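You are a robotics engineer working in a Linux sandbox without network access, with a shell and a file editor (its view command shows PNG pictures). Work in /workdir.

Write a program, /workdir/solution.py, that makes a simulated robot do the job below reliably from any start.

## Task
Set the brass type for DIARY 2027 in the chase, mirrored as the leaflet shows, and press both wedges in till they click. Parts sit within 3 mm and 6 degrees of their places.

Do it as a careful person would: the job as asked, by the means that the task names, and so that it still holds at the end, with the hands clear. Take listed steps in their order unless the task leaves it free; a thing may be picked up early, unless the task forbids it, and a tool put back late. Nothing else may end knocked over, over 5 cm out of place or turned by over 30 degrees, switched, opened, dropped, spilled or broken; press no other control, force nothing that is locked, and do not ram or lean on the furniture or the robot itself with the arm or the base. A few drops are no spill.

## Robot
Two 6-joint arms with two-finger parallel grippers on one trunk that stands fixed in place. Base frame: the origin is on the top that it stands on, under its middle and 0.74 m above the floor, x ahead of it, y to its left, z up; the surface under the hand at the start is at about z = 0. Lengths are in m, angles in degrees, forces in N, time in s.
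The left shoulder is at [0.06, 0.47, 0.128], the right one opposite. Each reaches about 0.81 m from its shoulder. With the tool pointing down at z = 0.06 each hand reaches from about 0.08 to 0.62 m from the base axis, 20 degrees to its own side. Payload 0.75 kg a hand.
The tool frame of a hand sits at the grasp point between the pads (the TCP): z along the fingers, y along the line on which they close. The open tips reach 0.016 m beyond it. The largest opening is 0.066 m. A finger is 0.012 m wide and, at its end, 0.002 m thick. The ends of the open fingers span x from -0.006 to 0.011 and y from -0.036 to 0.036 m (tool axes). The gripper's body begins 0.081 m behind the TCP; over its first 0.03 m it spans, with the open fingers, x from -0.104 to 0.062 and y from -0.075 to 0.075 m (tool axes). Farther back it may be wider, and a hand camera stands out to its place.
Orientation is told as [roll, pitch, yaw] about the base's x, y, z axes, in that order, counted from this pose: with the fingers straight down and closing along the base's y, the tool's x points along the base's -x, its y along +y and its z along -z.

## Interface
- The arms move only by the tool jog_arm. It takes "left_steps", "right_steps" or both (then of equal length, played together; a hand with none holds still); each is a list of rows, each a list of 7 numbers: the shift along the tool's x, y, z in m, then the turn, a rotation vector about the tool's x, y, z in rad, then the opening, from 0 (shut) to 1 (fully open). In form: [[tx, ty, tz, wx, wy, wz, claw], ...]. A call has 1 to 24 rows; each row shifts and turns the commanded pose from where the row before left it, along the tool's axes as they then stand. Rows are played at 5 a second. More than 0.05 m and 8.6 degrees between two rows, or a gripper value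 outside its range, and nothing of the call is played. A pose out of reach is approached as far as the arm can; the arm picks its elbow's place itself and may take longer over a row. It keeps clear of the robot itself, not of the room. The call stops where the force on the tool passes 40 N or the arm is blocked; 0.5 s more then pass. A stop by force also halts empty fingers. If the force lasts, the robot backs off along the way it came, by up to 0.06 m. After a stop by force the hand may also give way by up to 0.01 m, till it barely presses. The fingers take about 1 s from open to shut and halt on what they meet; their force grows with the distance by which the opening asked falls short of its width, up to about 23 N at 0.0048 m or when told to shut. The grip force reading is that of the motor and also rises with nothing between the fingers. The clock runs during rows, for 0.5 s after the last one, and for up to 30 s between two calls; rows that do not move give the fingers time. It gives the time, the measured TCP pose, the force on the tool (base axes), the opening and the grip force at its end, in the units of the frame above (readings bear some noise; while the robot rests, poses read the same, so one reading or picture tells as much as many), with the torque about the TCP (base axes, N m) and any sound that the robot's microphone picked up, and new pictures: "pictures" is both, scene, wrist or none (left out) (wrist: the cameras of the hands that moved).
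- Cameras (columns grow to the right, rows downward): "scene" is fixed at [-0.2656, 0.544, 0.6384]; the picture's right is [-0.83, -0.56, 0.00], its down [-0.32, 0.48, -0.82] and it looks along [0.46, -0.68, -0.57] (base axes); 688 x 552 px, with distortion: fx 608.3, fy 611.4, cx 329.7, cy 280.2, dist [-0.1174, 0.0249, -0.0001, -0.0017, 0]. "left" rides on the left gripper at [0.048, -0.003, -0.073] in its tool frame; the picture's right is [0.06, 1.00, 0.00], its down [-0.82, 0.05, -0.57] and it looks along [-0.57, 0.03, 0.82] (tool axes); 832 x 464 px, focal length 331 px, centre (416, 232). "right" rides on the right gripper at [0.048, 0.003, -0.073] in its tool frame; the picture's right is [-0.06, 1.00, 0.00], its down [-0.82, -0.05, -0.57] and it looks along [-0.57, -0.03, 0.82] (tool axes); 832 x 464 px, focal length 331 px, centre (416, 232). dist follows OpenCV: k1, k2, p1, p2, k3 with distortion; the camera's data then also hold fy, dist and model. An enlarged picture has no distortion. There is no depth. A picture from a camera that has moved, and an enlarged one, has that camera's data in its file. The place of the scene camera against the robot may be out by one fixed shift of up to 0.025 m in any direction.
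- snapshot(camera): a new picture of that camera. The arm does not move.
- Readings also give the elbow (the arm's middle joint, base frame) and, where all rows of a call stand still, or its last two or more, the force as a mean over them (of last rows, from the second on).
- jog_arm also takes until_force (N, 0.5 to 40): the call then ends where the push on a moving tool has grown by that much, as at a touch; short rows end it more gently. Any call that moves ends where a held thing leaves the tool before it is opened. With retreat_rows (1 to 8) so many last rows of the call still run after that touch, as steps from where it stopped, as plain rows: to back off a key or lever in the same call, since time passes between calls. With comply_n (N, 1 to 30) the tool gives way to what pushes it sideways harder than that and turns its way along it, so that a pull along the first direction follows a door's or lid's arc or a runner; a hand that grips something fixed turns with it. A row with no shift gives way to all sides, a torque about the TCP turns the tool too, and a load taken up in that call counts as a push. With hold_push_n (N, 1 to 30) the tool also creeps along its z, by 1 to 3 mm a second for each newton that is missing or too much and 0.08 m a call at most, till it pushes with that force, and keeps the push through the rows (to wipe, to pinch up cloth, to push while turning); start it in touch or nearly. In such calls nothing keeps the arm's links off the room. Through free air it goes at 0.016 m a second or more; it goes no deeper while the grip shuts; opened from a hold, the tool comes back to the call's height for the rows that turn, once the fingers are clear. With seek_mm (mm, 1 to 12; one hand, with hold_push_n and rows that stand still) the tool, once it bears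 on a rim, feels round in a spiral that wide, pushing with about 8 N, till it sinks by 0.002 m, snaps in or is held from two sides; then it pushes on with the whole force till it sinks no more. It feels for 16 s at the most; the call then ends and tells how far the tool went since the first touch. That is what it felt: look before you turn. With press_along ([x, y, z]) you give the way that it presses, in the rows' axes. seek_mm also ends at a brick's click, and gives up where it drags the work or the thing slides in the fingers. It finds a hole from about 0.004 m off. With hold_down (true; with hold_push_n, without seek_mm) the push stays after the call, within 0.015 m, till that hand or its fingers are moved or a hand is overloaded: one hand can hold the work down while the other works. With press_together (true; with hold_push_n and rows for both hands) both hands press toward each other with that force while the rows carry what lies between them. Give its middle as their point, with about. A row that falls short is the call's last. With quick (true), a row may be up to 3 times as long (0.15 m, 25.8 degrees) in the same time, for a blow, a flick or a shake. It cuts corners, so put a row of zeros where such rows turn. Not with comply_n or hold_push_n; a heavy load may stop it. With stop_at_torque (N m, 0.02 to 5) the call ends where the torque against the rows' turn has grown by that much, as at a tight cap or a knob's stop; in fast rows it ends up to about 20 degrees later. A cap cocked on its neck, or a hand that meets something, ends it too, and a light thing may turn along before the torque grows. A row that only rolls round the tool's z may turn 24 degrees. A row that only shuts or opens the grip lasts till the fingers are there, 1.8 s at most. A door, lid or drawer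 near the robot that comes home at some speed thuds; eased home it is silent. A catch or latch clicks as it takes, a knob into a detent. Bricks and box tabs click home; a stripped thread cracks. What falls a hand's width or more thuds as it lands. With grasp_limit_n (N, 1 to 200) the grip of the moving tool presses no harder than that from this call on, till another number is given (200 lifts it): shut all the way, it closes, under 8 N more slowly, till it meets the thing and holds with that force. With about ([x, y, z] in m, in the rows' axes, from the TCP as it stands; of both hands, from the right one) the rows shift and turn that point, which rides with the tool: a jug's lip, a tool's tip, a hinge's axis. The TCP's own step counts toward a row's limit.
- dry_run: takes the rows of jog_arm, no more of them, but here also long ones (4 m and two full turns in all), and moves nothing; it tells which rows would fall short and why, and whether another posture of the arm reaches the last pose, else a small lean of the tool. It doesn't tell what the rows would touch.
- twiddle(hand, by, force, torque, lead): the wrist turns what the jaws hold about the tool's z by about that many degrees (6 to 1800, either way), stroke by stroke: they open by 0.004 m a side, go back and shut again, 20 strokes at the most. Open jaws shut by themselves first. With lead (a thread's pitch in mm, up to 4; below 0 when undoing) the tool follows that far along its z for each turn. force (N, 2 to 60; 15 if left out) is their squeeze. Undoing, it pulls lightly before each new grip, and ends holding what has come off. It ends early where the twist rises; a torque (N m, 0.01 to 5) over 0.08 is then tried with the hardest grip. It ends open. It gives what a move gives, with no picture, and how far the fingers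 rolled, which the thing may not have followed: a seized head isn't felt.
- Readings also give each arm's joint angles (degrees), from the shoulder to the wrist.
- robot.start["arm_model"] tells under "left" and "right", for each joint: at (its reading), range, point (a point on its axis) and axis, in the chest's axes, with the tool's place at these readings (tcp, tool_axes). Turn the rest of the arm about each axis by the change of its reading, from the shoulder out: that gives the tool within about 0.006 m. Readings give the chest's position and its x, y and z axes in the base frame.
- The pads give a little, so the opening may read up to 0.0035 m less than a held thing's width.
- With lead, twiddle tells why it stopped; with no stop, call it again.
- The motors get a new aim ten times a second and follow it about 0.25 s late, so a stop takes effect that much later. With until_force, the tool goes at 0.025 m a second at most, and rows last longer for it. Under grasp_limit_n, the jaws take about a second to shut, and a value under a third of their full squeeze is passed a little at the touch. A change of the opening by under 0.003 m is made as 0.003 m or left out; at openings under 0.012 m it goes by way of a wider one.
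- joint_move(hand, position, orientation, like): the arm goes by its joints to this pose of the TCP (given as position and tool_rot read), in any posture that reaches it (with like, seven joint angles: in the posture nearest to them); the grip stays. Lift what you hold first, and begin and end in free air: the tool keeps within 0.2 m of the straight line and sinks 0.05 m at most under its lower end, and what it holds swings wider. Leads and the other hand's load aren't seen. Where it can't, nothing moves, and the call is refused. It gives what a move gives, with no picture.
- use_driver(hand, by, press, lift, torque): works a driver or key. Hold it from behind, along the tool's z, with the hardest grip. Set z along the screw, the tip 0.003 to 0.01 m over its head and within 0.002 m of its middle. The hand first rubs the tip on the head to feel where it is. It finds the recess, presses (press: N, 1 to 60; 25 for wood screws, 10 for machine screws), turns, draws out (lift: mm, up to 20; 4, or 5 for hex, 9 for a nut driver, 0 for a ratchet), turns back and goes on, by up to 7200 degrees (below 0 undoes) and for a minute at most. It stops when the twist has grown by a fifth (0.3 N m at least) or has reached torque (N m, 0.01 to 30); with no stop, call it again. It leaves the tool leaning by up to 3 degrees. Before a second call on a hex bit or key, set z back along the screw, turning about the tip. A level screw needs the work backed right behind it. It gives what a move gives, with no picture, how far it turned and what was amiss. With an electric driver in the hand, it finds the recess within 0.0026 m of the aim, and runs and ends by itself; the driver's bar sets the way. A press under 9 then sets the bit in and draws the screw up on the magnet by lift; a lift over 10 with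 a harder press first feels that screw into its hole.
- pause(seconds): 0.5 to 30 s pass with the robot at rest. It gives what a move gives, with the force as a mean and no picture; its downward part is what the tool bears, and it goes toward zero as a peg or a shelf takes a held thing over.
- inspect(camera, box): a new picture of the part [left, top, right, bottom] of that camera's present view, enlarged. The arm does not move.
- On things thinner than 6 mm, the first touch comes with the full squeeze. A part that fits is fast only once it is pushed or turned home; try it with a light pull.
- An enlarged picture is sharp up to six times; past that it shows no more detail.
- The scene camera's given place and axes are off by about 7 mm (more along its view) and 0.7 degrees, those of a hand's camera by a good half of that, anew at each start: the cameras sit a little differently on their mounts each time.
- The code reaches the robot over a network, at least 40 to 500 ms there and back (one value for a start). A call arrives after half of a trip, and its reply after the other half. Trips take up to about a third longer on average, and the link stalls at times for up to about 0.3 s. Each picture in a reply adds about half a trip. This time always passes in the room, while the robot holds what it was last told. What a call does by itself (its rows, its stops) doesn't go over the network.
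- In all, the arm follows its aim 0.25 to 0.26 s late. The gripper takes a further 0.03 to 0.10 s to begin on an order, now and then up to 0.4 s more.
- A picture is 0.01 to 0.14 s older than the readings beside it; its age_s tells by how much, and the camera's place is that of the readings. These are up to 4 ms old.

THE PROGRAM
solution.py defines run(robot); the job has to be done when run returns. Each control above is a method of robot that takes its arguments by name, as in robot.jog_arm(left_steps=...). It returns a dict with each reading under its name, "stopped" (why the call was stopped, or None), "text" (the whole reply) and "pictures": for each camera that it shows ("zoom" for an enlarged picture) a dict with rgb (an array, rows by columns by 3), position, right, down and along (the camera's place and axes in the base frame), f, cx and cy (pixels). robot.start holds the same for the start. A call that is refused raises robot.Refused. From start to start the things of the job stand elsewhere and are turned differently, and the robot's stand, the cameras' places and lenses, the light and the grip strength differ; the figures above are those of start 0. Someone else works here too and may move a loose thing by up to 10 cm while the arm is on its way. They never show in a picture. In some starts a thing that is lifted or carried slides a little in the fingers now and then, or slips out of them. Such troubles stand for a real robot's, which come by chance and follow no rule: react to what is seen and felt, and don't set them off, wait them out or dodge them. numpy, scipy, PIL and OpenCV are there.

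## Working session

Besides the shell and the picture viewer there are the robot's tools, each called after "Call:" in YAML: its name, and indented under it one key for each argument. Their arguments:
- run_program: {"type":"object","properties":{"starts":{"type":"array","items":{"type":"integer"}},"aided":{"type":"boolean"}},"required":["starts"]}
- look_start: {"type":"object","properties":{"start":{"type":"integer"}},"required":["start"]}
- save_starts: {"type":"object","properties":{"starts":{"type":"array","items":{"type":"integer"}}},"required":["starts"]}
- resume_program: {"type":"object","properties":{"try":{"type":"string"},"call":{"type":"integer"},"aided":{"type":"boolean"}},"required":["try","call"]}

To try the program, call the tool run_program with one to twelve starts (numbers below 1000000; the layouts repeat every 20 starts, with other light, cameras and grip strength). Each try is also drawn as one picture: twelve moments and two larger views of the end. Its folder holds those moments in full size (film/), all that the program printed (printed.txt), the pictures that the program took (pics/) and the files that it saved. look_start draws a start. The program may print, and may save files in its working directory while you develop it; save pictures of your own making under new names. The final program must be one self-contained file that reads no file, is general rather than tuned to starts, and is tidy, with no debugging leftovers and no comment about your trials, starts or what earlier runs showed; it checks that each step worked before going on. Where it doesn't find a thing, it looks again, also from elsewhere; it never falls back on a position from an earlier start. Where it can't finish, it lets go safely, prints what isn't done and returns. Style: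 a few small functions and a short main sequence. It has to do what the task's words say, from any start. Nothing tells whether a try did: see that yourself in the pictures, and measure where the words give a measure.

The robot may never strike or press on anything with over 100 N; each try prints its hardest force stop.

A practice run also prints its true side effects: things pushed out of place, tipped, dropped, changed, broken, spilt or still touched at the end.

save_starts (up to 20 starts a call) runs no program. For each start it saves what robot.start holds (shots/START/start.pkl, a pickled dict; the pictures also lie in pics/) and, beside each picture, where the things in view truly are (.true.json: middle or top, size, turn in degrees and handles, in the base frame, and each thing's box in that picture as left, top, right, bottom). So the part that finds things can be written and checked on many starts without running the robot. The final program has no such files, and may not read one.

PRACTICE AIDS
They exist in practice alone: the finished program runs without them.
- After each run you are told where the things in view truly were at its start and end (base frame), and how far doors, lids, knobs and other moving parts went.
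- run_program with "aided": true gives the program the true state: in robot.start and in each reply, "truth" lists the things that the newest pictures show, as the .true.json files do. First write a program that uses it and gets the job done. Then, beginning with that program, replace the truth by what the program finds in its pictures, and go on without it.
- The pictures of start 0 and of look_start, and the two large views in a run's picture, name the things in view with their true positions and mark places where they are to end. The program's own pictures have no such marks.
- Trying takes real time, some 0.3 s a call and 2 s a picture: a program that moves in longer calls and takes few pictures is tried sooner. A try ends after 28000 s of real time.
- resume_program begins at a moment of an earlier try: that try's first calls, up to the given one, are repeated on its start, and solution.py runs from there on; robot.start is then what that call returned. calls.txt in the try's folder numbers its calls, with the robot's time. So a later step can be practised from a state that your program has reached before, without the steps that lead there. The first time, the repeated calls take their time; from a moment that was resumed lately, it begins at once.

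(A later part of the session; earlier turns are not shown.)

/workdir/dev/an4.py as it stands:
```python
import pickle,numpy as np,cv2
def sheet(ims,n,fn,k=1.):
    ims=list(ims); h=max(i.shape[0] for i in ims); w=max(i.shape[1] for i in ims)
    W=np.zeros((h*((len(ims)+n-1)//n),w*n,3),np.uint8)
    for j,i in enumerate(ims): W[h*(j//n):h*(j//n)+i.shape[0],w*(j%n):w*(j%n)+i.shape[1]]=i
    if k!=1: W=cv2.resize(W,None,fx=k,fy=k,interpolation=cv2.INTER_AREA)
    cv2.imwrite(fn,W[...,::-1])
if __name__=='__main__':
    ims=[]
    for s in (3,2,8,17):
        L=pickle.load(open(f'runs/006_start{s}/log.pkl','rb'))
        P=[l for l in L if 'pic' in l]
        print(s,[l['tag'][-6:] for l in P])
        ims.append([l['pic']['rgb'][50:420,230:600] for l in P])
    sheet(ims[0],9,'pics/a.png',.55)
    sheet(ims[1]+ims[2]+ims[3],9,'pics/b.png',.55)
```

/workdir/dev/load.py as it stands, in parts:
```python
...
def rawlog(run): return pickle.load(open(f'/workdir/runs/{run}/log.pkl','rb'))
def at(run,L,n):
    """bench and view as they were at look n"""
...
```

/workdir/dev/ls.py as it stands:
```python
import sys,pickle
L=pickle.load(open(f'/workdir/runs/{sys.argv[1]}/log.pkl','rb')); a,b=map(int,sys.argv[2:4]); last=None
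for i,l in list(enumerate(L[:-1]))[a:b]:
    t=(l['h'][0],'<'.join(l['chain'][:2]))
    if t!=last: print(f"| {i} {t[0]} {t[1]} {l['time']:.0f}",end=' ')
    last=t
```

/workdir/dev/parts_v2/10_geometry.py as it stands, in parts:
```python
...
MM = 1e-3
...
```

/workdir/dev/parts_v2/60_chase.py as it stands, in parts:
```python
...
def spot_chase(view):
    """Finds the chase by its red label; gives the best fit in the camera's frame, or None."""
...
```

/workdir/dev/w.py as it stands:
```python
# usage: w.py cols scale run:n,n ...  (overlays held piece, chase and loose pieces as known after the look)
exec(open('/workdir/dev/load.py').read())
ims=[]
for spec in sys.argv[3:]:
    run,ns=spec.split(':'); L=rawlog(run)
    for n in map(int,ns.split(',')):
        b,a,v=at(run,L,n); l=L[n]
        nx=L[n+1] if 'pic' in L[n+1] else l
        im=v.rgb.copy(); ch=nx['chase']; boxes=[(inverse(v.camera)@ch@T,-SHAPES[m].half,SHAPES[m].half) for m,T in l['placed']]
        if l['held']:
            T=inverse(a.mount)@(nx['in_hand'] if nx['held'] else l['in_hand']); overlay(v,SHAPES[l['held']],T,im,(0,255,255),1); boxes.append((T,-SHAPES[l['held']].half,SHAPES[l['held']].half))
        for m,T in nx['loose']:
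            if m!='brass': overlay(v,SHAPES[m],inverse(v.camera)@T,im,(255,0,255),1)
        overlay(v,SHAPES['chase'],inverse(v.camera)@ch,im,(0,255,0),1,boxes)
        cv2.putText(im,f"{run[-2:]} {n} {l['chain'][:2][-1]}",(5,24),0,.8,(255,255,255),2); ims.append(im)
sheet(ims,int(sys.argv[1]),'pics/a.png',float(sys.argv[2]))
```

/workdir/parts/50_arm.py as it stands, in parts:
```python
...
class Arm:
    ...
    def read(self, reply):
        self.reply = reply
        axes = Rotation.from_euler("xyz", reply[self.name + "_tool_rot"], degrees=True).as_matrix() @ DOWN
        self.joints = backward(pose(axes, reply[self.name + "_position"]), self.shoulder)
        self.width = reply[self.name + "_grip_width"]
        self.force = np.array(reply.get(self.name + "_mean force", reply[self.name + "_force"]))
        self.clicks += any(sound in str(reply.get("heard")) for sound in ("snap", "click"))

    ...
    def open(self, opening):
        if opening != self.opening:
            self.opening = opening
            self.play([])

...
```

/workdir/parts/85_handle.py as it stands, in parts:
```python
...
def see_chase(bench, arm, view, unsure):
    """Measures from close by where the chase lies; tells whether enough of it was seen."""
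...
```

View /workdir/runs/018_start36/film.png

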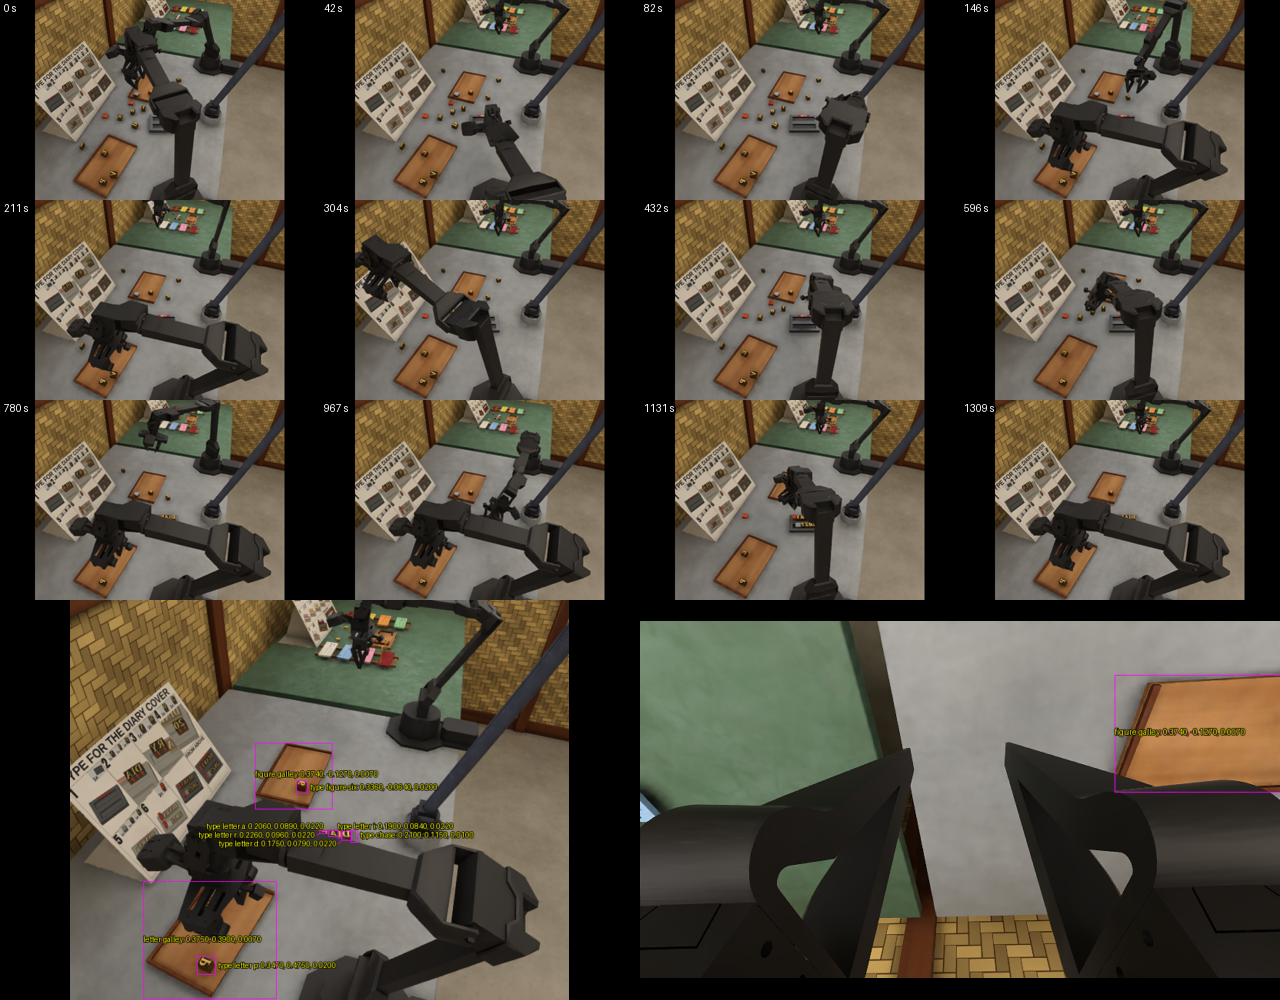

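```bash
cd /workdir; grep -n -E "TROUBLE|TEXT|^[A-Za-z0-9]+ (left|right)" runs/018_start45/notes.txt | cut -c1-170; tail -22 runs/018_start45/notes.txt | cut -c1-150
```

```text
4:D left [172.6  45.5  11.8  -0.1   0.2  35.5] seat [ 0.07  0.05 -1.  ] 228
8:   TEXT 274 ['stopped in row 15 (left hand): the held thing left the tool; the commanded pose is now the measured one']
9:TROUBLE the left arm did not get there: stopped in row 15 (left hand): the held thing left the tool; the commanded pose is now the measured one 274 252
11:D left [ 210.9   32.3   11.8  179.9  -89.9 -103.8] stop [-0.18 -0.74 -0.64] 318
20:D left [ 200.3   12.4   10.6  180.    -0.1 -120.8] stop [-0.33 -0.55 -0.77] 413
27:D right [ 298.5  141.4   11.7 -154.9  -89.8 -174.9] seat [ 0.61  0.36 -0.7 ] 459
49:I left [ 323.5  400.4   20.2    0.     0.  -141.5] seat [ 0. -0. -1.] 579
73:A left [377.2 130.9  12.3  -0.1   0.2 103.8] seat [ 0. -0. -1.] 625
115:R right [480.5 -19.7  11.1   0.    0.1  25.1] stop [ 0.23  0.11 -0.97] 577
118:   TEXT 716 ['stopped in row 8 (right hand): the held thing left the tool; the commanded pose is now the measured one']
119:TROUBLE the right arm did not get there: stopped in row 8 (right hand): the held thing left the tool; the commanded pose is now the measured one 695 716
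122:TROUBLE the R can't be found 940 955
126:TROUBLE no hand can take the R where it lies 997 983
131:R right [456.4 -30.5  11.6  21.9 -89.8   1.8] stop [ 0.59  0.26 -0.77] 1057
137:R right [ 398.9 -309.8   18.4   -0.1   -0.   -90. ] seat [-0.    0.09 -1.  ] 1098
161:Y left [398.5   8.8  11.9   0.1   0.1  86.5] seat [-0.01 -0.09 -1.  ] 1031
185:2 right [153.5 -64.1  12.1   0.3   0.3 -80.4] seat [ 0.    0.01 -1.  ] 1215
210:0 right [ 493.8 -261.6   10.6   -0.    -0.   -24.2] seat [ 0. -0. -1.] 1258
237:2 right [430.2 -52.5  10.5   0.   -0.   15.2] seat [ 0.  0. -1.] 1309
240:   TEXT 1332 ['stopped in row 6 (right hand): the held thing left the tool; the commanded pose is now the measured one']
241:TROUBLE the right arm did not get there: stopped in row 6 (right hand): the held thing left the tool; the commanded pose is now the measured one 1207 1332
243:2 right [426.9 -53.7  10.9  -0.1  -0.   16.8] seat [ 0. -0. -1.] 1358
270:7 right [ 163.3 -128.1   12.4   -0.     0.   152.6] seat [ 0.  0. -1.] 1414
294:quad right [ 411.  -187.7   17.9    0.     0.1  103.9] seat [ 0. -0. -1.] 1461
334:wedge right [ 484.4 -159.3    5.8    7.9   89.6   77.8] stop [ 0.    0.01 -1.  ] 1527
340:wedge left [ 151.6   15.2    6.3  160.3   89.6 -169.5] seat [-0.62 -0.36 -0.7 ] 1207
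364:   TEXT 1638 ['heard: snap']
367:wedge right [ 461.5   48.5    7.  -148.4   89.9   77.1] seat [ 0.45  0.46 -0.77] 1583
375:TROUBLE the chase is not where it was 1656 1687
377:TROUBLE the right hand's camera does not find the chase 1656 1764
379:wedge right [461.3  51.5   6.3 -57.3  89.7 168.8] seat [ 0.44  0.46 -0.77] 1781
387:TROUBLE the chase is not where it was 1656 1814
390:wedge right [461.8  51.7   6.3 -51.3  89.6 174.5] seat [ 0.44  0.46 -0.77] 1852
398:TROUBLE the chase is not where it was 1656 1887
401:wedge right [463.1  51.2   6.3 -54.4  89.7 170.8] seat [ 0.45  0.46 -0.77] 1924
409:TROUBLE the chase is not where it was 1656 1955
412:wedge right [463.9  51.9   6.6 -52.5  89.7 172.4] seat [ 0.45  0.45 -0.77] 1991
420:TROUBLE the chase is not where it was 1656 2025
423:wedge right [ 464.3   51.3    6.7   14.2   89.8 -121.1] seat [ 0.46  0.45 -0.77] 2061
445:TROUBLE the chase is not where it was 1656 2109
   gripped 0.024 [-0.8 -0.  -0.5  0.  -0.  -0. ]
   held 312 0.61 0.62 36 [-0.2 -0.1 -0.4  0.   0.  -0.4] 0.024
   held 313 0.58 0.6 36 [-0.1  0.   0.2 -0.  -0.4 -0.1] 0.024
   chase 313 0.27 15 [ 0.33  1.66 -0.22 -0.04  0.02  0.9 ]
   held 314 0.61 0.61 36 [-0.   0.   0.   0.  -0.1  0. ] 0.024
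   chase 314 0.19 9 [-0.    0.15  0.26  0.04 -0.02  0.02]
   held 315 0.52 0.52 35 [ 0.   0.  -0.1 -0.1 -0.  -0. ] 0.024
   chase 315 0.15 9 [-0.    0.09  0.28  0.05  0.   -0.12]
   error [-0.25 -0.11  0.35 -0.05 -0.06  0.15] [0.78 0.48 1.38]
   lower -1 [4. 8.] [ 0.6 -1.3  9.1 -7.   0.2 -0.5] [0.48 2.63 2.08]
   lower -1 [-1.5  6.5] [-4.2  2.9 11.9 -7.8  1.1 -0.5] [-2.1  -2.99  0.99]
   error [-4.17  2.9  11.94 -7.76  1.08 -0.52] [-2.1  -2.99  0.99]
   lower -1 [-2.5  4.5] [-4.5  3.4 11.2 -6.8  1.3  0. ] [ 0.83  5.53 10.07]
   error [-4.54  3.43 11.19 -6.85  1.25  0.03] [ 0.83  5.53 10.07]
   lower -1 [-4.5  3.5] [-4.9  5.6 11.2 -7.6  1.  -0.1] [-1.53 -2.22  1.8 ]
   error [-4.91  5.56 11.16 -7.59  1.   -0.07] [-1.53 -2.22  1.8 ]
   held 316 0.43 0.62 37 [-2.3  0.1  1.9  0.2 -0.9 -0.3] 0.024
   chase 316 0.18 16 [ 0.37 -0.12  0.09  0.02 -0.01  0.31]
   held 317 0.62 0.63 37 [ 0.  -0.  -0.   0.   0.1  0. ] 0.024
   chase 317 0.18 11 [-0.    0.03  0.22  0.04 -0.01 -0.05]
TROUBLE the chase is not where it was 1656 2109
   held 318 0.56 0.58 38 [-1.2 -0.1  0.8 -0.3  0.6  0.3] 0.024
```

```bash
cd /workdir; sed -n 367,376p runs/018_start45/notes.txt | cut -c1-150; sed -n 340,363p runs/018_start45/notes.txt | cut -c1-120; python dev/ls.py 018_start45 255 275; python dev/w.py 3 0.62 018_start45:313,314,315,316,317,318
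```

```text
wedge right [ 461.5   48.5    7.  -148.4   89.9   77.1] seat [ 0.45  0.46 -0.77] 1583
   hover 243 0.6 [-0.1  3.7 -0.1  0.2  0.2 -0.1]
   gripped 0.024 [-0.1 -0.   0.4  0.  -0.  -0. ]
   held 244 0.54 0.56 36 [ 0.3 -0.1 -0.4 -0.3  0.2 -0. ] 0.024
   held 245 0.47 0.51 36 [-0.1  0.1  0.3  0.1 -0.2 -0.2] 0.024
   chase 245 0.22 17 [-0.44  0.26 -0.8  -0.11  0.03  0.56]
   held 246 0.55 0.55 36 [-0.1 -0.1 -0.  -0.1 -0.3  0.1] 0.024
   chase 246 0.23 10 [-0.    0.26 -0.56 -0.08  0.03  0.6 ]
TROUBLE the chase is not where it was 1656 1687
   held 247 0.59 0.6 36 [ 0.2  0.  -0.3 -0.1  0.4 -0. ] 0.024
wedge left [ 151.6   15.2    6.3  160.3   89.6 -169.5] seat [-0.62 -0.36 -0.7 ] 1207
   hover 232 0.67 [-0.9  2.4 -0.1  0.5 -0.3 -0. ]
   gripped 0.024 [ 0.9  0.   0.1  0.   0.  -0. ]
   held 233 0.63 0.64 36 [-0.   0.1 -0.2 -0.1  0.5  0.1] 0.024
   held 234 0.46 0.49 35 [-0.2  0.   0.5 -0.  -0.2  0.4] 0.024
   chase 234 0.39 104 [-0.13  0.07 -0.42  0.08  0.05  0.19]
   held 235 0.6 0.61 36 [-0.2  0.   0.2  0.2 -0.2 -0.2] 0.024
   chase 235 0.46 76 [ 0.18 -0.02 -0.01  0.07 -0.03  0.05]
   held 236 0.55 0.55 36 [ 0.   0.   0.   0.   0.  -0.1] 0.024
   chase 236 0.45 65 [ 0.2  -0.09 -0.59 -0.06 -0.17 -0.04]
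   error [ 0.1  -0.65 -0.04 -0.14  0.15  0.27] [ 0.79 -0.06  0.99]
   lower -1 [4. 8.] [-0.  -3.3  8.1 -7.3  0.2 -0.1] [-0.18  0.53  1.32]
   lower -1 [-1.5  6.5] [ 0.7  1.6  6.4 -7.4 -0.   0.1] [-3.04  1.81  0.82]
   error [ 0.74  1.62  6.44 -7.43 -0.05  0.08] [-3.04  1.81  0.82]
   lower -1 [0. 3.] [ 1.1 -0.5  3.8 -0.1 -0.2 -0.1] [ 3.78 -2.47 -1.86]
   held 237 0.37 0.45 36 [-0.2 -0.1 -1.6 -0.2 -3.6 -0.1] 0.024
   chase 237 0.44 49 [0.02 0.12 0.84 0.   0.14 0.04]
   error [-0.   -0.49  1.04 -0.17  3.45 -0.22] [ 3.78 -2.47 -1.86]
   chase 238 0.38 96 [ 0.28 -0.08 -0.05  0.01  0.11  0.12]
   placed 238 wedge 0.49 [-0.   0.   0.7  0.1  0.2 -0.7]
   chase 239 0.38 69 [-0.07  0.04 -0.06 -0.01 -0.2   0.02]
   chase 240 0.35 62 [-0.11 -0.6   0.16  0.05  0.03 -0.02]
   press 4 [ 0.9  0.2  0.7  0.1 -0.1  0.2] [ 2.51 -3.98 14.03] 0
   press 8 [0.8 0.4 0.6 0.1 0.  0.3] [ 1.67 -2.6  17.17] 0
| 255 r overview<first_sighting 1741 | 265 r find<set_piece 1781 | 266 r close_up<examine 1781 | 267 r close_up<come_down_on 1792 | 268 r pick<set_piece 1802 | 269 r sight<line_up 1812 | 271 r put_down<free_hand 1824 | 272 r overview<first_sighting 1841 
```

View /workdir/pics/a.png

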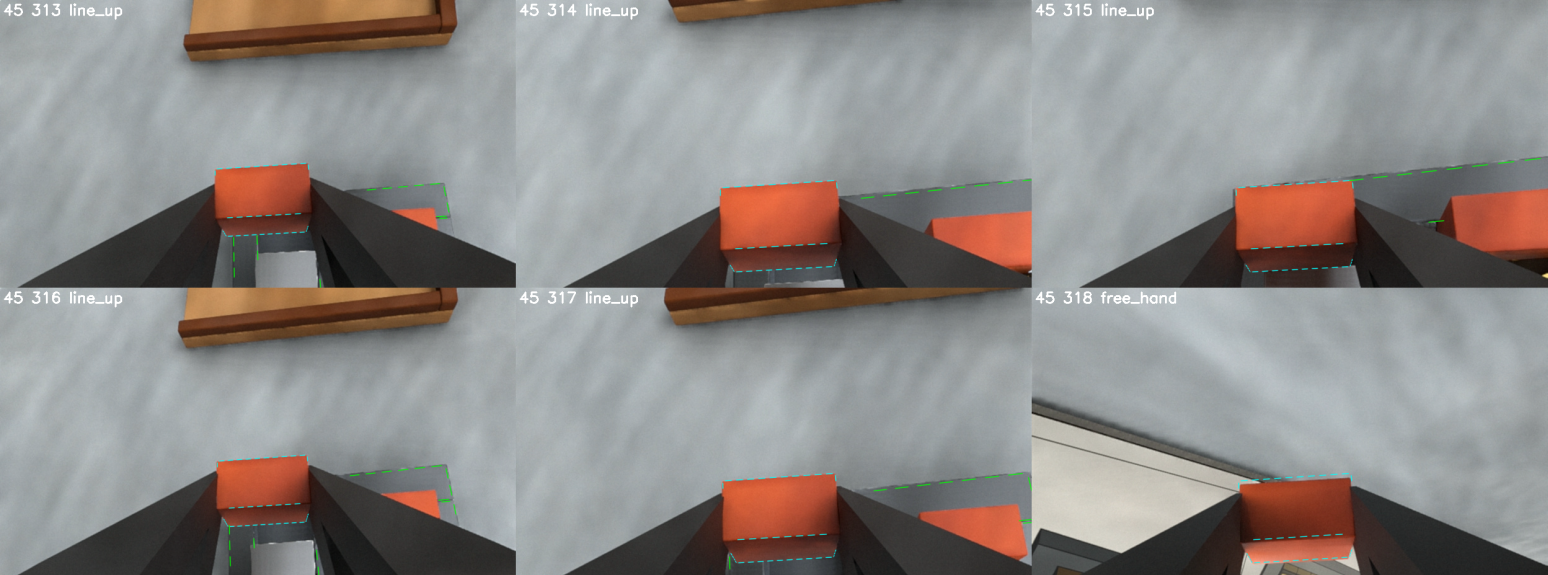

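```bash
cd /workdir; cat > dev/m2.py <<'E'
exec(open('/workdir/dev/load.py').read())
run,t0,t1=sys.argv[1],float(sys.argv[2]),float(sys.argv[3]); L=rawlog(run)
for m in L[-1]['moves']:
    if t0<=m['time']<=t1: print(round(m['time'],1),m['chain'][1][:6],m['chain'][2][:6],'q',np.round(np.degrees(m['joints']),2),'d',np.round(np.degrees(m['joints']-m['command']),2),'lag',np.round(np.degrees(m['lag']),1).tolist(),np.round(m['force'],0))
E
python dev/m2.py 018_start45 2088 2104
cat > dev/t25.py <<'E'
import re,glob,sys,numpy as np
np.set_printoptions(suppress=True,linewidth=200)
for f in sorted(glob.glob(f'runs/{sys.argv[1]}_*/notes.txt')):
    rows=[]; 
    for l in open(f):
        if l.startswith('   lower'):
            v=list(map(float,re.findall(r'-?\d+\.?\d*',l))); rows.append(v)
    R=np.array(rows); first=R[(R[:,1]==4)]; second=R[R[:,1]==-1.5]; 
    print(f[5:-10],'n',len(first),'2nd',(R[:,1]==-2.5).sum(),'3rd',(R[:,1]==-4.5).sum(),'ends',(R[:,1]==0).sum(),'| aside1',np.round(np.percentile(first[:,4]*first[:,0],[0,50,100]),1),'x',np.round(np.percentile(R[:,3],[0,100]),1),'z1',np.round(np.percentile(first[:,5],[0,50,100]),1),'Fmax',np.abs(R[:,-3:]).max(0))
E
python dev/t25.py 018
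```

```text
2090.1 sweep travel q [ 55.83  22.17  95.56  63.46  33.33 101.93] d [-0.14  2.31  0.45  0.64 -0.02 -1.06] lag [[-0.0, 2.4, 1.7, -0.2, -0.1, 0.8], [-0.1, 0.2, 0.4, -0.4, -0.6, 0.2]] [ 3.  4. -1.]
2091.6 sweep travel q [56.05 25.01 97.27 68.74 31.25 94.1 ] d [-0.01  0.06  0.31  0.37  0.08 -0.47] lag [[-0.0, 2.3, 1.7, -0.2, -0.0, 0.8], [-0.1, 0.2, 0.4, 0.6, -0.6, -1.1]] [1. 0. 1.]
2093.4 slide settle q [55.85 27.69 97.72 73.96 31.13 89.21] d [ 0.13  0.08  0.1   0.03  0.29 -0.06] lag [[-0.0, 2.3, 1.7, -0.2, 0.1, -0.5], [-0.0, 0.1, 0.3, 0.4, -0.6, -1.1]] [0. 0. 1.]
2095.0 slide settle q [55.64 29.2  98.17 77.1  30.7  85.41] d [ 0.06  0.17 -0.15 -0.38  0.66  0.3 ] lag [[0.1, 2.3, 1.7, -0.2, 0.3, -0.1], [-0.0, 0.1, 0.1, 0.0, -0.6, -1.1]] [1. 0. 1.]
2097.2 slide move q [55.6  29.73 98.86 79.75 29.94 82.82] d [ 0.02 -0.07  0.16  0.22  0.35 -0.01] lag [[0.1, 2.3, 1.7, -0.2, 0.7, 0.3], [-0.0, 0.2, -0.1, -0.4, -0.6, -1.1]] [0. 3. 2.]
2098.9 slide move q [55.18 30.52 97.37 80.08 30.95 83.24] d [ 0.18  0.08  1.27  1.24 -0.4  -1.07] lag [[0.1, 2.3, 1.7, -0.2, 0.7, 0.3], [-0.0, 0.2, -0.1, -0.4, -0.6, -1.1]] [-2. -3.  1.]
2101.1 slide move q [55.19 30.65 97.4  80.63 30.79 81.63] d [ 0.28 -0.1  -0.37  1.48  0.66 -0.88] lag [[0.1, 2.3, 1.7, -0.2, 0.7, 0.3], [-0.0, 0.2, -0.1, -0.4, -0.6, -1.1]] [ 1.  6. 10.]
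2103.5 slide move q [54.87 31.01 96.6  79.31 31.49 83.44] d [ 0.17 -0.03  0.88  0.23 -0.05 -0.36] lag [[0.1, 2.3, 1.7, -0.2, 0.7, 0.3], [-0.0, 0.2, -0.1, -0.4, -0.6, -1.1]] [-2. -2.  2.]
018_start22 n 12 2nd 8 3rd 1 ends 12 | aside1 [1.  2.7 4.1] x [-1.2  3.3] z1 [8.  9.  9.5] Fmax [ 8.36  6.39 13.34]
018_start36 n 13 2nd 9 3rd 5 ends 12 | aside1 [0.9 3.1 5.7] x [-2.5  2.1] z1 [ 8.5  9.  10. ] Fmax [ 6.38 14.64  9.49]
018_start37 n 14 2nd 11 3rd 2 ends 14 | aside1 [0.7 2.6 4.1] x [-3.   1.5] z1 [8.3 9.2 9.3] Fmax [ 5.11  7.39 11.26]
018_start43 n 19 2nd 17 3rd 10 ends 13 | aside1 [1.3 2.5 3.6] x [-2.7  2.4] z1 [ 7.6  8.9 10.4] Fmax [ 7.71 17.63 16.02]
018_start44 n 15 2nd 11 3rd 4 ends 12 | aside1 [1.3 2.4 4.7] x [-2.   3.4] z1 [7.2 9.3 9.9] Fmax [ 4.09 17.37 13.34]
018_start45 n 14 2nd 12 3rd 4 ends 13 | aside1 [1.3 2.3 3.8] x [-4.9  3.2] z1 [ 7.7  9.1 11.1] Fmax [ 5.46  7.09 12.81]
018_start47 n 12 2nd 9 3rd 2 ends 12 | aside1 [1.1 2.6 4.9] x [-5.8  1.2] z1 [ 7.8  9.  10.6] Fmax [ 6.82  5.86 18.87]
018_start51 n 15 2nd 14 3rd 7 ends 12 | aside1 [1.7 2.7 4.2] x [-2.9  3.5] z1 [ 8.1  8.7 10.4] Fmax [ 7.93 12.43 14.54]
```

```bash
cd /workdir; for s in 43 44 51 36; do echo == $s; grep -E "lower|^[A-Za-z0-9]+ (left|right).*seat" runs/018_start$s/notes.txt | awk '/^[A-Za-z0-9]/{name=$1" "$2; next} /\[4\. 8\.\]/{if(buf~/-4.5  3.5/ && buf!~/\[0\. [13]\.\]/)print pn"\n"buf; buf=""; pn=name} {buf=buf $0 "\n"}' | cut -c1-110 | head -22; done
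```

```text
== 43
A left
   lower 1 [4. 8.] [ 0.1  3.6  9.2  7.   0.1 -0.3] [-1.06 -0.9   9.07]
   lower 1 [-1.5  6.5] [ 0.1  3.5  8.9  7.5 -0.  -0.2] [ 2.34 -1.35 13.91]
   lower 1 [-2.5  4.5] [ 1.6  0.5  8.4  7.5 -0.5  0.1] [ 2.28 -0.82 14.48]
   lower 1 [-4.5  3.5] [ 1.6  0.2  8.3  7.5 -0.7  0.2] [ 3.39 -2.45 11.31]

A left
   lower 1 [4. 8.] [-0.3  3.2  9.3  7.   0.2  0.1] [-0.86 -0.19 10.53]
   lower 1 [-1.5  6.5] [ 0.9  2.4  9.1  7.5 -0.1  0.1] [ 1.63  0.59 12.15]
   lower 1 [-2.5  4.5] [ 1.7  1.9  8.8  7.8 -0.6  0.2] [ 1.85  0.56 16.02]
   lower 1 [-4.5  3.5] [ 1.8  1.5  8.8  7.9 -0.8  0.3] [ 3.44 -0.63 13.94]

wedge right
   lower -1 [4. 8.] [-0.5 -2.  10.3 -6.8  0.   0.1] [0.58 1.21 1.28]
   lower -1 [-1.5  6.5] [-0.3  1.9  6.9 -6.8 -0.1  0.1] [-2.95 -4.73  0.43]
   lower -1 [-2.5  4.5] [-0.4  1.9  7.  -7.1 -0.1  0.2] [ -5.35 -10.13   3.98]
   lower -1 [-4.5  3.5] [-0.4  1.9  7.  -7.2 -0.1  0.4] [ -6.08 -13.02   5.37]

wedge right
   lower -1 [4. 8.] [ 0.6 -1.7  8.  -7.   0.  -0.1] [0.54 0.48 0.96]
   lower -1 [-1.5  6.5] [ 0.   1.8  6.8 -7.1 -0.1 -0.1] [-3.41 -6.51  0.63]
   lower -1 [-2.5  4.5] [ 0.1  1.8  6.9 -7.3 -0.1  0. ] [ -5.99 -13.84   4.6 ]
== 44
0 right
   lower -1 [4. 8.] [ 0.  -1.3  8.7 -6.4  0.  -0. ] [-0.13 -2.63  8.16]
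   lower -1 [-1.5  6.5] [-0.6  1.1  6.8 -7.1  0.   0.3] [ 2.25 10.24 -1.09]
   lower -1 [-2.5  4.5] [-0.6  1.1  7.  -7.6  0.  -0.1] [ 2.17 10.66 -0.23]
   lower -1 [-4.5  3.5] [-0.6  1.2  7.  -7.8  0.1  0.3] [ 2.13 12.55 -0.83]

wedge left
   lower -1 [4. 8.] [-1.2 -3.   9.6 -6.8  0.   0. ] [-0.38 -0.15  1.08]
   lower -1 [-1.5  6.5] [-0.4  1.7  8.3 -7.1 -0.1  0.3] [0.43 8.05 2.48]
   lower -1 [-2.5  4.5] [-1.4  1.6  8.1 -7.2  0.   0.2] [-1.19 12.25  5.78]
   lower -1 [-4.5  3.5] [-1.9  1.6  7.6 -7.5  0.1  0.2] [-2.12 17.37  9.29]

wedge left
   lower -1 [4. 8.] [ 0.5 -2.8  9.1 -7.  -0.2 -0. ] [-0.63 -1.31  1.29]
   lower -1 [-1.5  6.5] [ 0.5  2.3  8.4 -6.7 -0.1 -0.2] [-0.12  8.24  2.04]
   lower -1 [-2.5  4.5] [ 0.4  2.2  7.2 -7.  -0.1 -0.1] [0.77 9.82 4.48]
   lower -1 [-4.5  3.5] [ 0.   2.1  6.8 -7.2 -0.1  0.2] [ 0.3  12.19  5.01]

== 51
R left
   lower -1 [4. 8.] [-0.1 -2.7  8.8 -6.7  0.3 -0.3] [ 1.61 -1.19  8.47]
   lower -1 [-1.5  6.5] [ 1.5  1.5  8.7 -7.1 -0.  -0.1] [-3.05  5.07 -0.19]
   lower -1 [-2.5  4.5] [ 3.3  1.4  6.8 -7.1  0.1 -0.2] [-7.76 12.06  2.97]
   lower -1 [-4.5  3.5] [ 3.5  1.8  6.7 -7.1  0.3 -0.3] [-7.93 12.43  3.81]

2 right
   lower -1 [4. 8.] [-0.3 -4.2  9.  -7.2  0.1 -0.1] [0.04 0.46 6.33]
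   lower -1 [-1.5  6.5] [-0.4 -0.3  8.5 -7.2  0.4  0.1] [0.88 5.7  0.94]
   lower -1 [-2.5  4.5] [-0.6  0.1  8.1 -7.6  0.5  0.1] [-0.2   1.85 10.52]
   lower -1 [-4.5  3.5] [-0.6  0.3  8.  -7.8  0.7  0.2] [-0.66  4.64 12.89]

2 right
   lower -1 [4. 8.] [-0.5 -3.2  8.7 -7.  -0.1  0. ] [-0.41 -1.24  6.97]
   lower -1 [-1.5  6.5] [ 0.4  0.6  8.5 -7.2 -0.1  0.1] [ 0.72  5.91 -1.2 ]
   lower -1 [-2.5  4.5] [-0.5  0.3  7.8 -7.5  0.3  0.2] [-0.39 -1.   14.54]
   lower -1 [-4.5  3.5] [-0.7  0.4  7.7 -7.6  0.5  0.2] [-0.93  1.62 13.64]

== 36
D left
   lower 1 [4. 8.] [ 0.7  4.2 10.   7.3 -0.3  0. ] [ 0.27 -0.71  0.84]
   lower 1 [-1.5  6.5] [ 0.5 -1.2  7.1  7.1 -0.2  0.2] [ 1.44 -5.49 -1.73]
   lower 1 [-2.5  4.5] [ 0.5 -1.2  6.6  7.3 -0.2  0.2] [ 1.61 -4.48 -1.16]
   lower 1 [-4.5  3.5] [ 0.4 -1.2  6.8  7.8 -0.2  0.2] [ 3.46 -8.84 -1.8 ]
```

```bash
cd /workdir; sed -n 115,137p runs/018_start45/notes.txt | cut -c1-150; cat > dev/lo.py <<'E'
exec(open('/workdir/dev/load.py').read())
L=rawlog(sys.argv[1])
for n in range(int(sys.argv[2]),int(sys.argv[3])):
    l=L[n]; print(n,l['h'][0],'<'.join(l['chain'][:3]),round(l['time']),[(m,np.round(T[:2,3]*1e3).tolist()) for m,T in l['loose'] if m in sys.argv[4].split(',')])
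E
python dev/ls.py 018_start45 72 150
```

```text
R right [480.5 -19.7  11.1   0.    0.1  25.1] stop [ 0.23  0.11 -0.97] 577
   hover 93 0.56 [ 0.8  3.3  0.7  0.1  0.1 -0. ]
   gripped 0.0247 [-3.1  0.  -2.6  0.   0.   0. ]
   TEXT 716 ['stopped in row 8 (right hand): the held thing left the tool; the commanded pose is now the measured one']
TROUBLE the right arm did not get there: stopped in row 8 (right hand): the held thing left the tool; the commanded pose is now the measured one 695 7
   examine R 97 [16.  12.7  7.   6.3  5.7] [0.22 0.19 0.17 0.32 0.33] [ 456.   -29.6   11.2  125.2  -89.9 -101.4]
   examine R 98 [21.1 16.9 15.  13.   6.7] [0.22 0.19 0.35 0.35 0.17] [ 456.   -29.6   11.2  125.2  -89.9 -101.4]
TROUBLE the R can't be found 940 955
   examine R 139 [16.6 14.3 12.1  5.7  5.6] [0.23 0.2  0.16 0.35 0.35] [455.9 -29.9  11.4 108.6 -89.8 -85.1]
   examine R 140 [25.3 24.8 20.3 11.2 11.1] [0.23 0.2  0.16 0.35 0.35] [455.9 -29.9  11.4 108.6 -89.8 -85.1]
   examine R 141 [47.1 41.6 27.3 21.8 18.5] [0.31 0.26 0.16 0.37 0.37] [ 455.   -31.6   11.1  139.   -89.9 -115.1]
TROUBLE no hand can take the R where it lies 997 983
   examine R 144 [18.  17.6 15.4 15.2  4.8] [0.31 0.3  0.25 0.25 0.41] [455.  -32.2  11.5   0.1 -89.6  22.7]
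   examine R 145 [42.5 42.  41.2 39.6 11.6] [0.42 0.4  0.43 0.43 0.51] [456.4 -30.4  11.5 -28.9  89.8 174.8]
   examine R 146 [61.  57.4 50.4 48.4 20.9] [0.4  0.42 0.43 0.43 0.34] [456.4 -30.5  11.6  21.9 -89.8   1.8]
   examine R 147 [66.4 62.8 53.5 52.3 23.9] [0.4  0.42 0.43 0.43 0.34] [456.4 -30.5  11.6  21.9 -89.8   1.8]
R right [456.4 -30.5  11.6  21.9 -89.8   1.8] stop [ 0.59  0.26 -0.77] 1057
   hover 148 0.38 [-0.5  1.2 -0.9  0.1 -0.   0.1]
   gripped 0.0247 [ 1.   0.  -0.3  0.  -0.   0. ]
   held 149 0.51 0.51 59 [-0.3 -0.1 -0.2 -0.3 -0.1  0.3] 0.0247
   held 150 0.57 0.57 59 [-0.1  0.   0.1 -0.1  0.  -0. ] 0.0247
   examine R 152 [29.3] [0.4] [ 398.9 -309.8   18.4   -0.1   -0.   -90. ]
R right [ 398.9 -309.8   18.4   -0.1   -0.   -90. ] seat [-0.    0.09 -1.  ] 1098
| 72 l pick<set_piece 592 | 73 l sight<line_up 601 | 76 l sight<lower 616 | 77 l confirm<insert 622 | 78 l find<set_piece 625 | 79 l close_up<examine 625 | 80 l close_up<come_down_on 629 | 81 l pick<set_piece 637 | 82 l sight<line_up 646 | 85 l sight<lower 657 | 86 l sight<line_up 662 | 89 l sight<lower 674 | 90 l confirm<insert 679 | 91 l find<set_piece 683 | 92 l close_up<examine 683 | 93 r close_up<come_down_on 705 | 94 r overview<first_sighting 725 | 95 r find<set_piece 728 | 97 r close_up<examine 731 | 98 l close_up<examine 752 | 99 l overview<survey_views 763 | 105 r overview<survey_views 795 | 123 l overview<survey_views 888 | 135 r find<set_piece 948 | 137 r overview<first_sighting 964 | 138 r find<set_piece 968 | 139 r close_up<examine 968 | 140 l close_up<examine 991 | 142 l overview<first_sighting 1013 | 143 l find<set_piece 1016 | 144 l close_up<examine 1016 | 145 r close_up<examine 1041 | 148 r close_up<come_down_on 1067 | 149 r pick<set_piece 1077 
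```

```bash
cd /workdir; grep -n -B14 -A4 "TROUBLE" runs/018_start37/notes.txt | cut -c1-140; grep -n -B4 -A5 "TROUBLE" runs/018_start51/notes.txt | cut -c1-140;  grep -n -B3 -A1 "TROUBLE" runs/018_start47/notes.txt | cut -c1-220
```

```text
273-   held 132 0.48 0.48 50 [-0.1 -0.   0.2  0.  -0.   0.1] 0.0238
274-   chase 132 0.58 80 [-0.27  0.15  0.22  0.08  0.01 -0.05]
275-   error [-0.03 -0.01 -0.29  0.04 -0.16 -0.35] [ 0.79 -0.41  1.4 ]
276-   lower -1 [4. 8.] [ 0.5 -2.3  8.4 -7.   0.1  0.2] [0.78 0.03 1.81]
277-   lower -1 [-1.5  6.5] [ 0.3  1.9  7.3 -7.5 -0.3  0.6] [-3.67  2.4   1.67]
278-   error [ 0.28  1.91  7.34 -7.48 -0.31  0.6 ] [-3.67  2.4   1.67]
279-   lower -1 [-2.5  4.5] [ 1.3  1.7  6.2 -7.8 -0.5  0.5] [-4.68  3.47  2.48]
280-   error [ 1.27  1.65  6.19 -7.8  -0.53  0.49] [-4.68  3.47  2.48]
281-   lower -1 [0. 3.] [ 0.8 -0.8  3.9 -0.3 -0.   0. ] [ 3.13 -4.67 -1.64]
282-   held 133 0.39 0.39 37 [ 0.1  0.1 -0.2  0.  -0.  -0.1] 0.0238
283-   chase 133 0.5 54 [ 0.04 -0.2  -0.43 -0.14  0.03 -0.01]
284-   error [ 0.41 -0.78  1.48 -0.33  0.08  0.08] [ 3.13 -4.67 -1.64]
285-   chase 134 0.52 105 [-0.06  0.19  0.09  0.08  0.02 -0.  ]
286-   placed 134 wedge 0.44 [10.9 -0.8 -1.5 -0.3 -0.1 -0.3]
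287:TROUBLE the wedge does not sit in its place 974 928
288-wedge right [271.7   2.   22.5   0.2   0.1 -92.4] seat [ 0.  0. -1.] 928
289-   hover 136 0.41 [ 1.8 -8.4 -1.9  5.4 -6.6 -0.6]
290:TROUBLE the wedge does not lie as it did 998 1007
291-   examine wedge 139 [19.3 12.9  7.3  7.1  6.7] [0.49 0.39 0.32 0.36 0.45] [274.1  13.4  23.5  -0.1   0.1  87.3]
292-wedge right [274.1  13.4  23.5  -0.1   0.1  87.3] seat [ 0. -0. -1.] 1018
293-   hover 140 0.61 [-1.1 -0.3  0.7 -1.5  1.1  0.3]
294-   gripped 0.0238 [ 0.4 -0.  -0.6  0.   0.   0. ]
76-   examine R 56 [32.] [0.44] [ 473.9  187.2    9.1    0.2   -0.3 -151. ]
77-R left [ 473.9  187.2    9.1    0.2   -0.3 -151. ] seat [-0.   -0.01 -1.  ] 496
78-   hover 57 0.5 [ 0.3  0.4 -0.4  0.2  0.2 -0. ]
79-   gripped 0.0 [ 0.6  0.  -0.2  0.   0.   0. ]
80:TROUBLE the fingers did not close on the R 519 297
81-   examine R 73 [36.] [0.51] [ 410.6  182.4    9.4   -0.2   -0.  -149.5]
82-R left [ 410.6  182.4    9.4   -0.2   -0.  -149.5] seat [-0.  0. -1.] 622
83-   hover 74 0.5 [ 0.2 -0.  -0.1 -0.3  0.1  0. ]
84-   gripped 0.0246 [ 0.5  0.  -0.6  0.   0.   0. ]
85-   held 75 0.54 0.56 59 [ 0.   0.1 -0.5 -0.1  0.6 -0. ] 0.0246
122-   examine 2 74 [26.] [0.38] [  49.7 -340.8   11.2    0.1    0.1   27.8]
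123-2 right [  49.7 -340.8   11.2    0.1    0.1   27.8] stop [ 0.16 -0.3  -0.94] 587
124-   hover 75 0.46 [ 0.8 -0.3  0.4 -0.2 -0.2  0. ]
125:TROUBLE the right arm did not get there: out of reach 580 604
126-   examine 2 78 [25.7] [0.4] [  95.2 -156.6   11.5   -0.1   -0.   -52.6]
```

```bash
cd /workdir; python dev/w.py 3 0.62 018_start45:97,98,144,146,148 018_start37:134
```

```text
(no output)
```

View /workdir/pics/a.png

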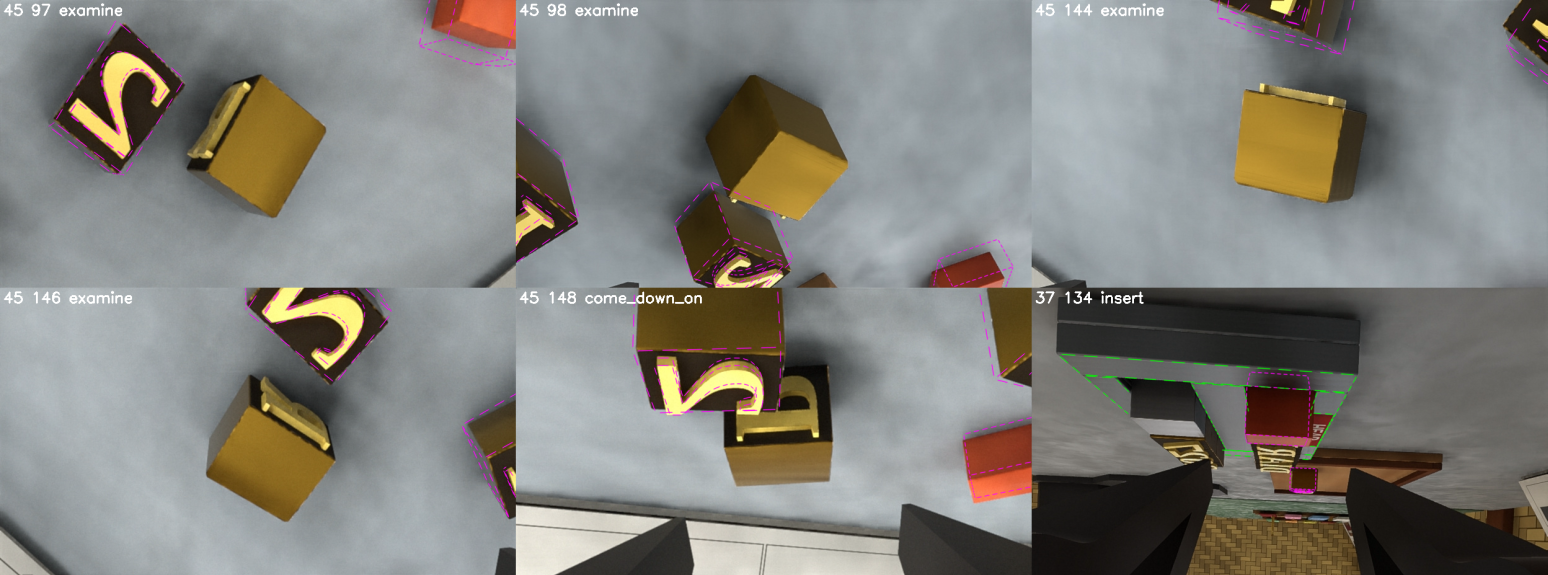

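```bash
cd /workdir; cat > dev/t26.py <<'E'
exec(open('/workdir/dev/load.py').read())
run='018_start45'; L=rawlog(run); note=lambda *a:print(*a)
for n in [k for k,l in enumerate(L[:-1]) if l['chain'][:2]==['overview','first_sighting'] and k>90]:
    b,a,v=at(run,L,n); f=spot_chase(v)
    print(n,len(b.placed),f and (round(f.score,2),round(f.seen)),end=' | '); see_chase(b,a,v,3*MM) if not a.held else 0
E
python dev/t26.py; python dev/w.py 2 0.7 018_start45:248,272
```

```text
94 3 (np.float64(0.36), 192) |    chase 94 0.38 174 [ 0.14  0.88  0.74 -0.07  0.14 -0.13]
137 3 (np.float64(0.35), 192) |    chase 137 0.37 178 [-0.08  0.41 -0.25 -0.03 -0.05 -0.02]
142 3 (np.float64(0.44), 192) |    chase 142 0.43 175 [-0.82 -0.72 -0.16  0.04 -0.07  0.09]
190 7 None |    chase 190 0.33 161 [-0.21 -0.93 -0.37 -0.02  0.09 -0.01]
191 7 None |    chase 191 0.4 149 [ 0.16 -1.71 -0.43 -0.    0.06 -0.12]
192 7 None |    chase 192 0.44 148 [ 0.12 -2.24 -0.48 -0.03  0.04 -0.06]
193 7 (np.float64(0.39), 166) |    chase 193 0.38 138 [ 0.01 -0.97 -0.46  0.04  0.09  0.04]
248 11 None |    chase 248 0.28 140 [-0.47  1.17 -0.04 -0.09 -0.06 -0.06]
249 11 None |    chase 249 0.38 131 [ 0.41  0.61 -0.32 -0.13 -0.11 -0.29]
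250 11 None |    chase 250 0.43 126 [ 0.23 -0.1  -0.06 -0.09 -0.12 -0.21]
251 11 None |    chase 251 0.3 136 [-0.22  0.93  0.03 -0.01 -0.01 -0.08]
252 11 None |    chase 252 0.0 0 [ 0.    0.   -0.57 -0.08  0.03  0.  ]
253 11 None |    chase 253 0.51 59 [-0.34 -0.51 -0.56 -0.09  0.   -0.33]
254 11 None |    chase 254 0.0 0 [ 0.    0.   -0.57 -0.08  0.03  0.  ]
255 11 None |    chase 255 0.3 40 [ 1.63 -0.19 -0.49 -0.06  0.04 -0.17]
256 11 None |    chase 256 0.36 10 [ 0.84  0.09 -0.53 -0.08  0.04  0.08]
257 11 None |    chase 257 0.0 0 [ 0.   -0.   -0.57 -0.08  0.03  0.  ]
258 11 None |    chase 258 0.0 0 [-0.   -0.   -0.57 -0.08  0.03  0.  ]
259 11 None |    chase 259 0.0 0 [-0.   -0.   -0.57 -0.08  0.03  0.  ]
260 11 None |    chase 260 0.0 0 [ 0.    0.   -0.57 -0.08  0.03  0.  ]
261 11 None |    chase 261 0.3 138 [-0.66  1.05  0.01 -0.09 -0.06 -0.21]
262 11 None |    chase 262 0.36 128 [ 0.15  0.69 -0.18 -0.09 -0.09 -0.18]
263 11 None |    chase 263 0.41 123 [ 0.21  0.14 -0.08 -0.07 -0.12 -0.17]
264 11 (np.float64(0.33), 172) |    chase 264 0.31 136 [ 0.25  0.93  0.05  0.01 -0.01 -0.06]
272 11 None |    chase 272 0.29 139 [-0.79  1.09  0.61 -0.   -0.08  0.03]
273 11 None |    chase 273 0.37 130 [-0.12  1.05  0.49  0.01 -0.08 -0.02]
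274 11 None |    chase 274 0.44 126 [-0.04  0.35  0.41  0.01 -0.13 -0.04]
275 11 (np.float64(0.34), 165) |    chase 275 0.32 122 [ 0.16  1.02  0.55  0.08 -0.04  0.05]
283 11 None |    chase 283 0.31 140 [-0.38  1.01  0.5  -0.03 -0.09  0.03]
284 11 None |    chase 284 0.39 129 [ 0.24  0.9   0.57  0.01 -0.12 -0.08]
285 11 None |    chase 285 0.42 130 [-0.17  0.1   0.29 -0.03 -0.13 -0.04]
286 11 (np.float64(0.32), 170) |    chase 286 0.3 134 [-0.24  1.45  0.66  0.08 -0.05  0.1 ]
294 11 None |    chase 294 0.29 143 [ 0.02  1.6   0.53  0.01 -0.08  0.  ]
295 11 None |    chase 295 0.41 129 [ 0.53  0.68  0.37 -0.   -0.11 -0.2 ]
296 11 None |    chase 296 0.45 133 [-0.06  0.41  0.29 -0.02 -0.14 -0.13]
297 11 (np.float64(0.34), 170) |    chase 297 0.33 121 [ 0.33  1.47  0.47  0.02 -0.06 -0.17]
305 11 None |    chase 305 0.29 140 [-0.04  1.57  0.37 -0.03 -0.08  0.24]
306 11 None |    chase 306 0.37 129 [ 0.2   1.24  0.43  0.01 -0.09  0.27]
307 11 None |    chase 307 0.42 121 [ 0.38  0.59  0.51  0.   -0.15  0.22]
308 11 (np.float64(0.35), 163) |    chase 308 0.33 127 [ 0.52  1.45  0.78  0.09 -0.06  0.25]
```

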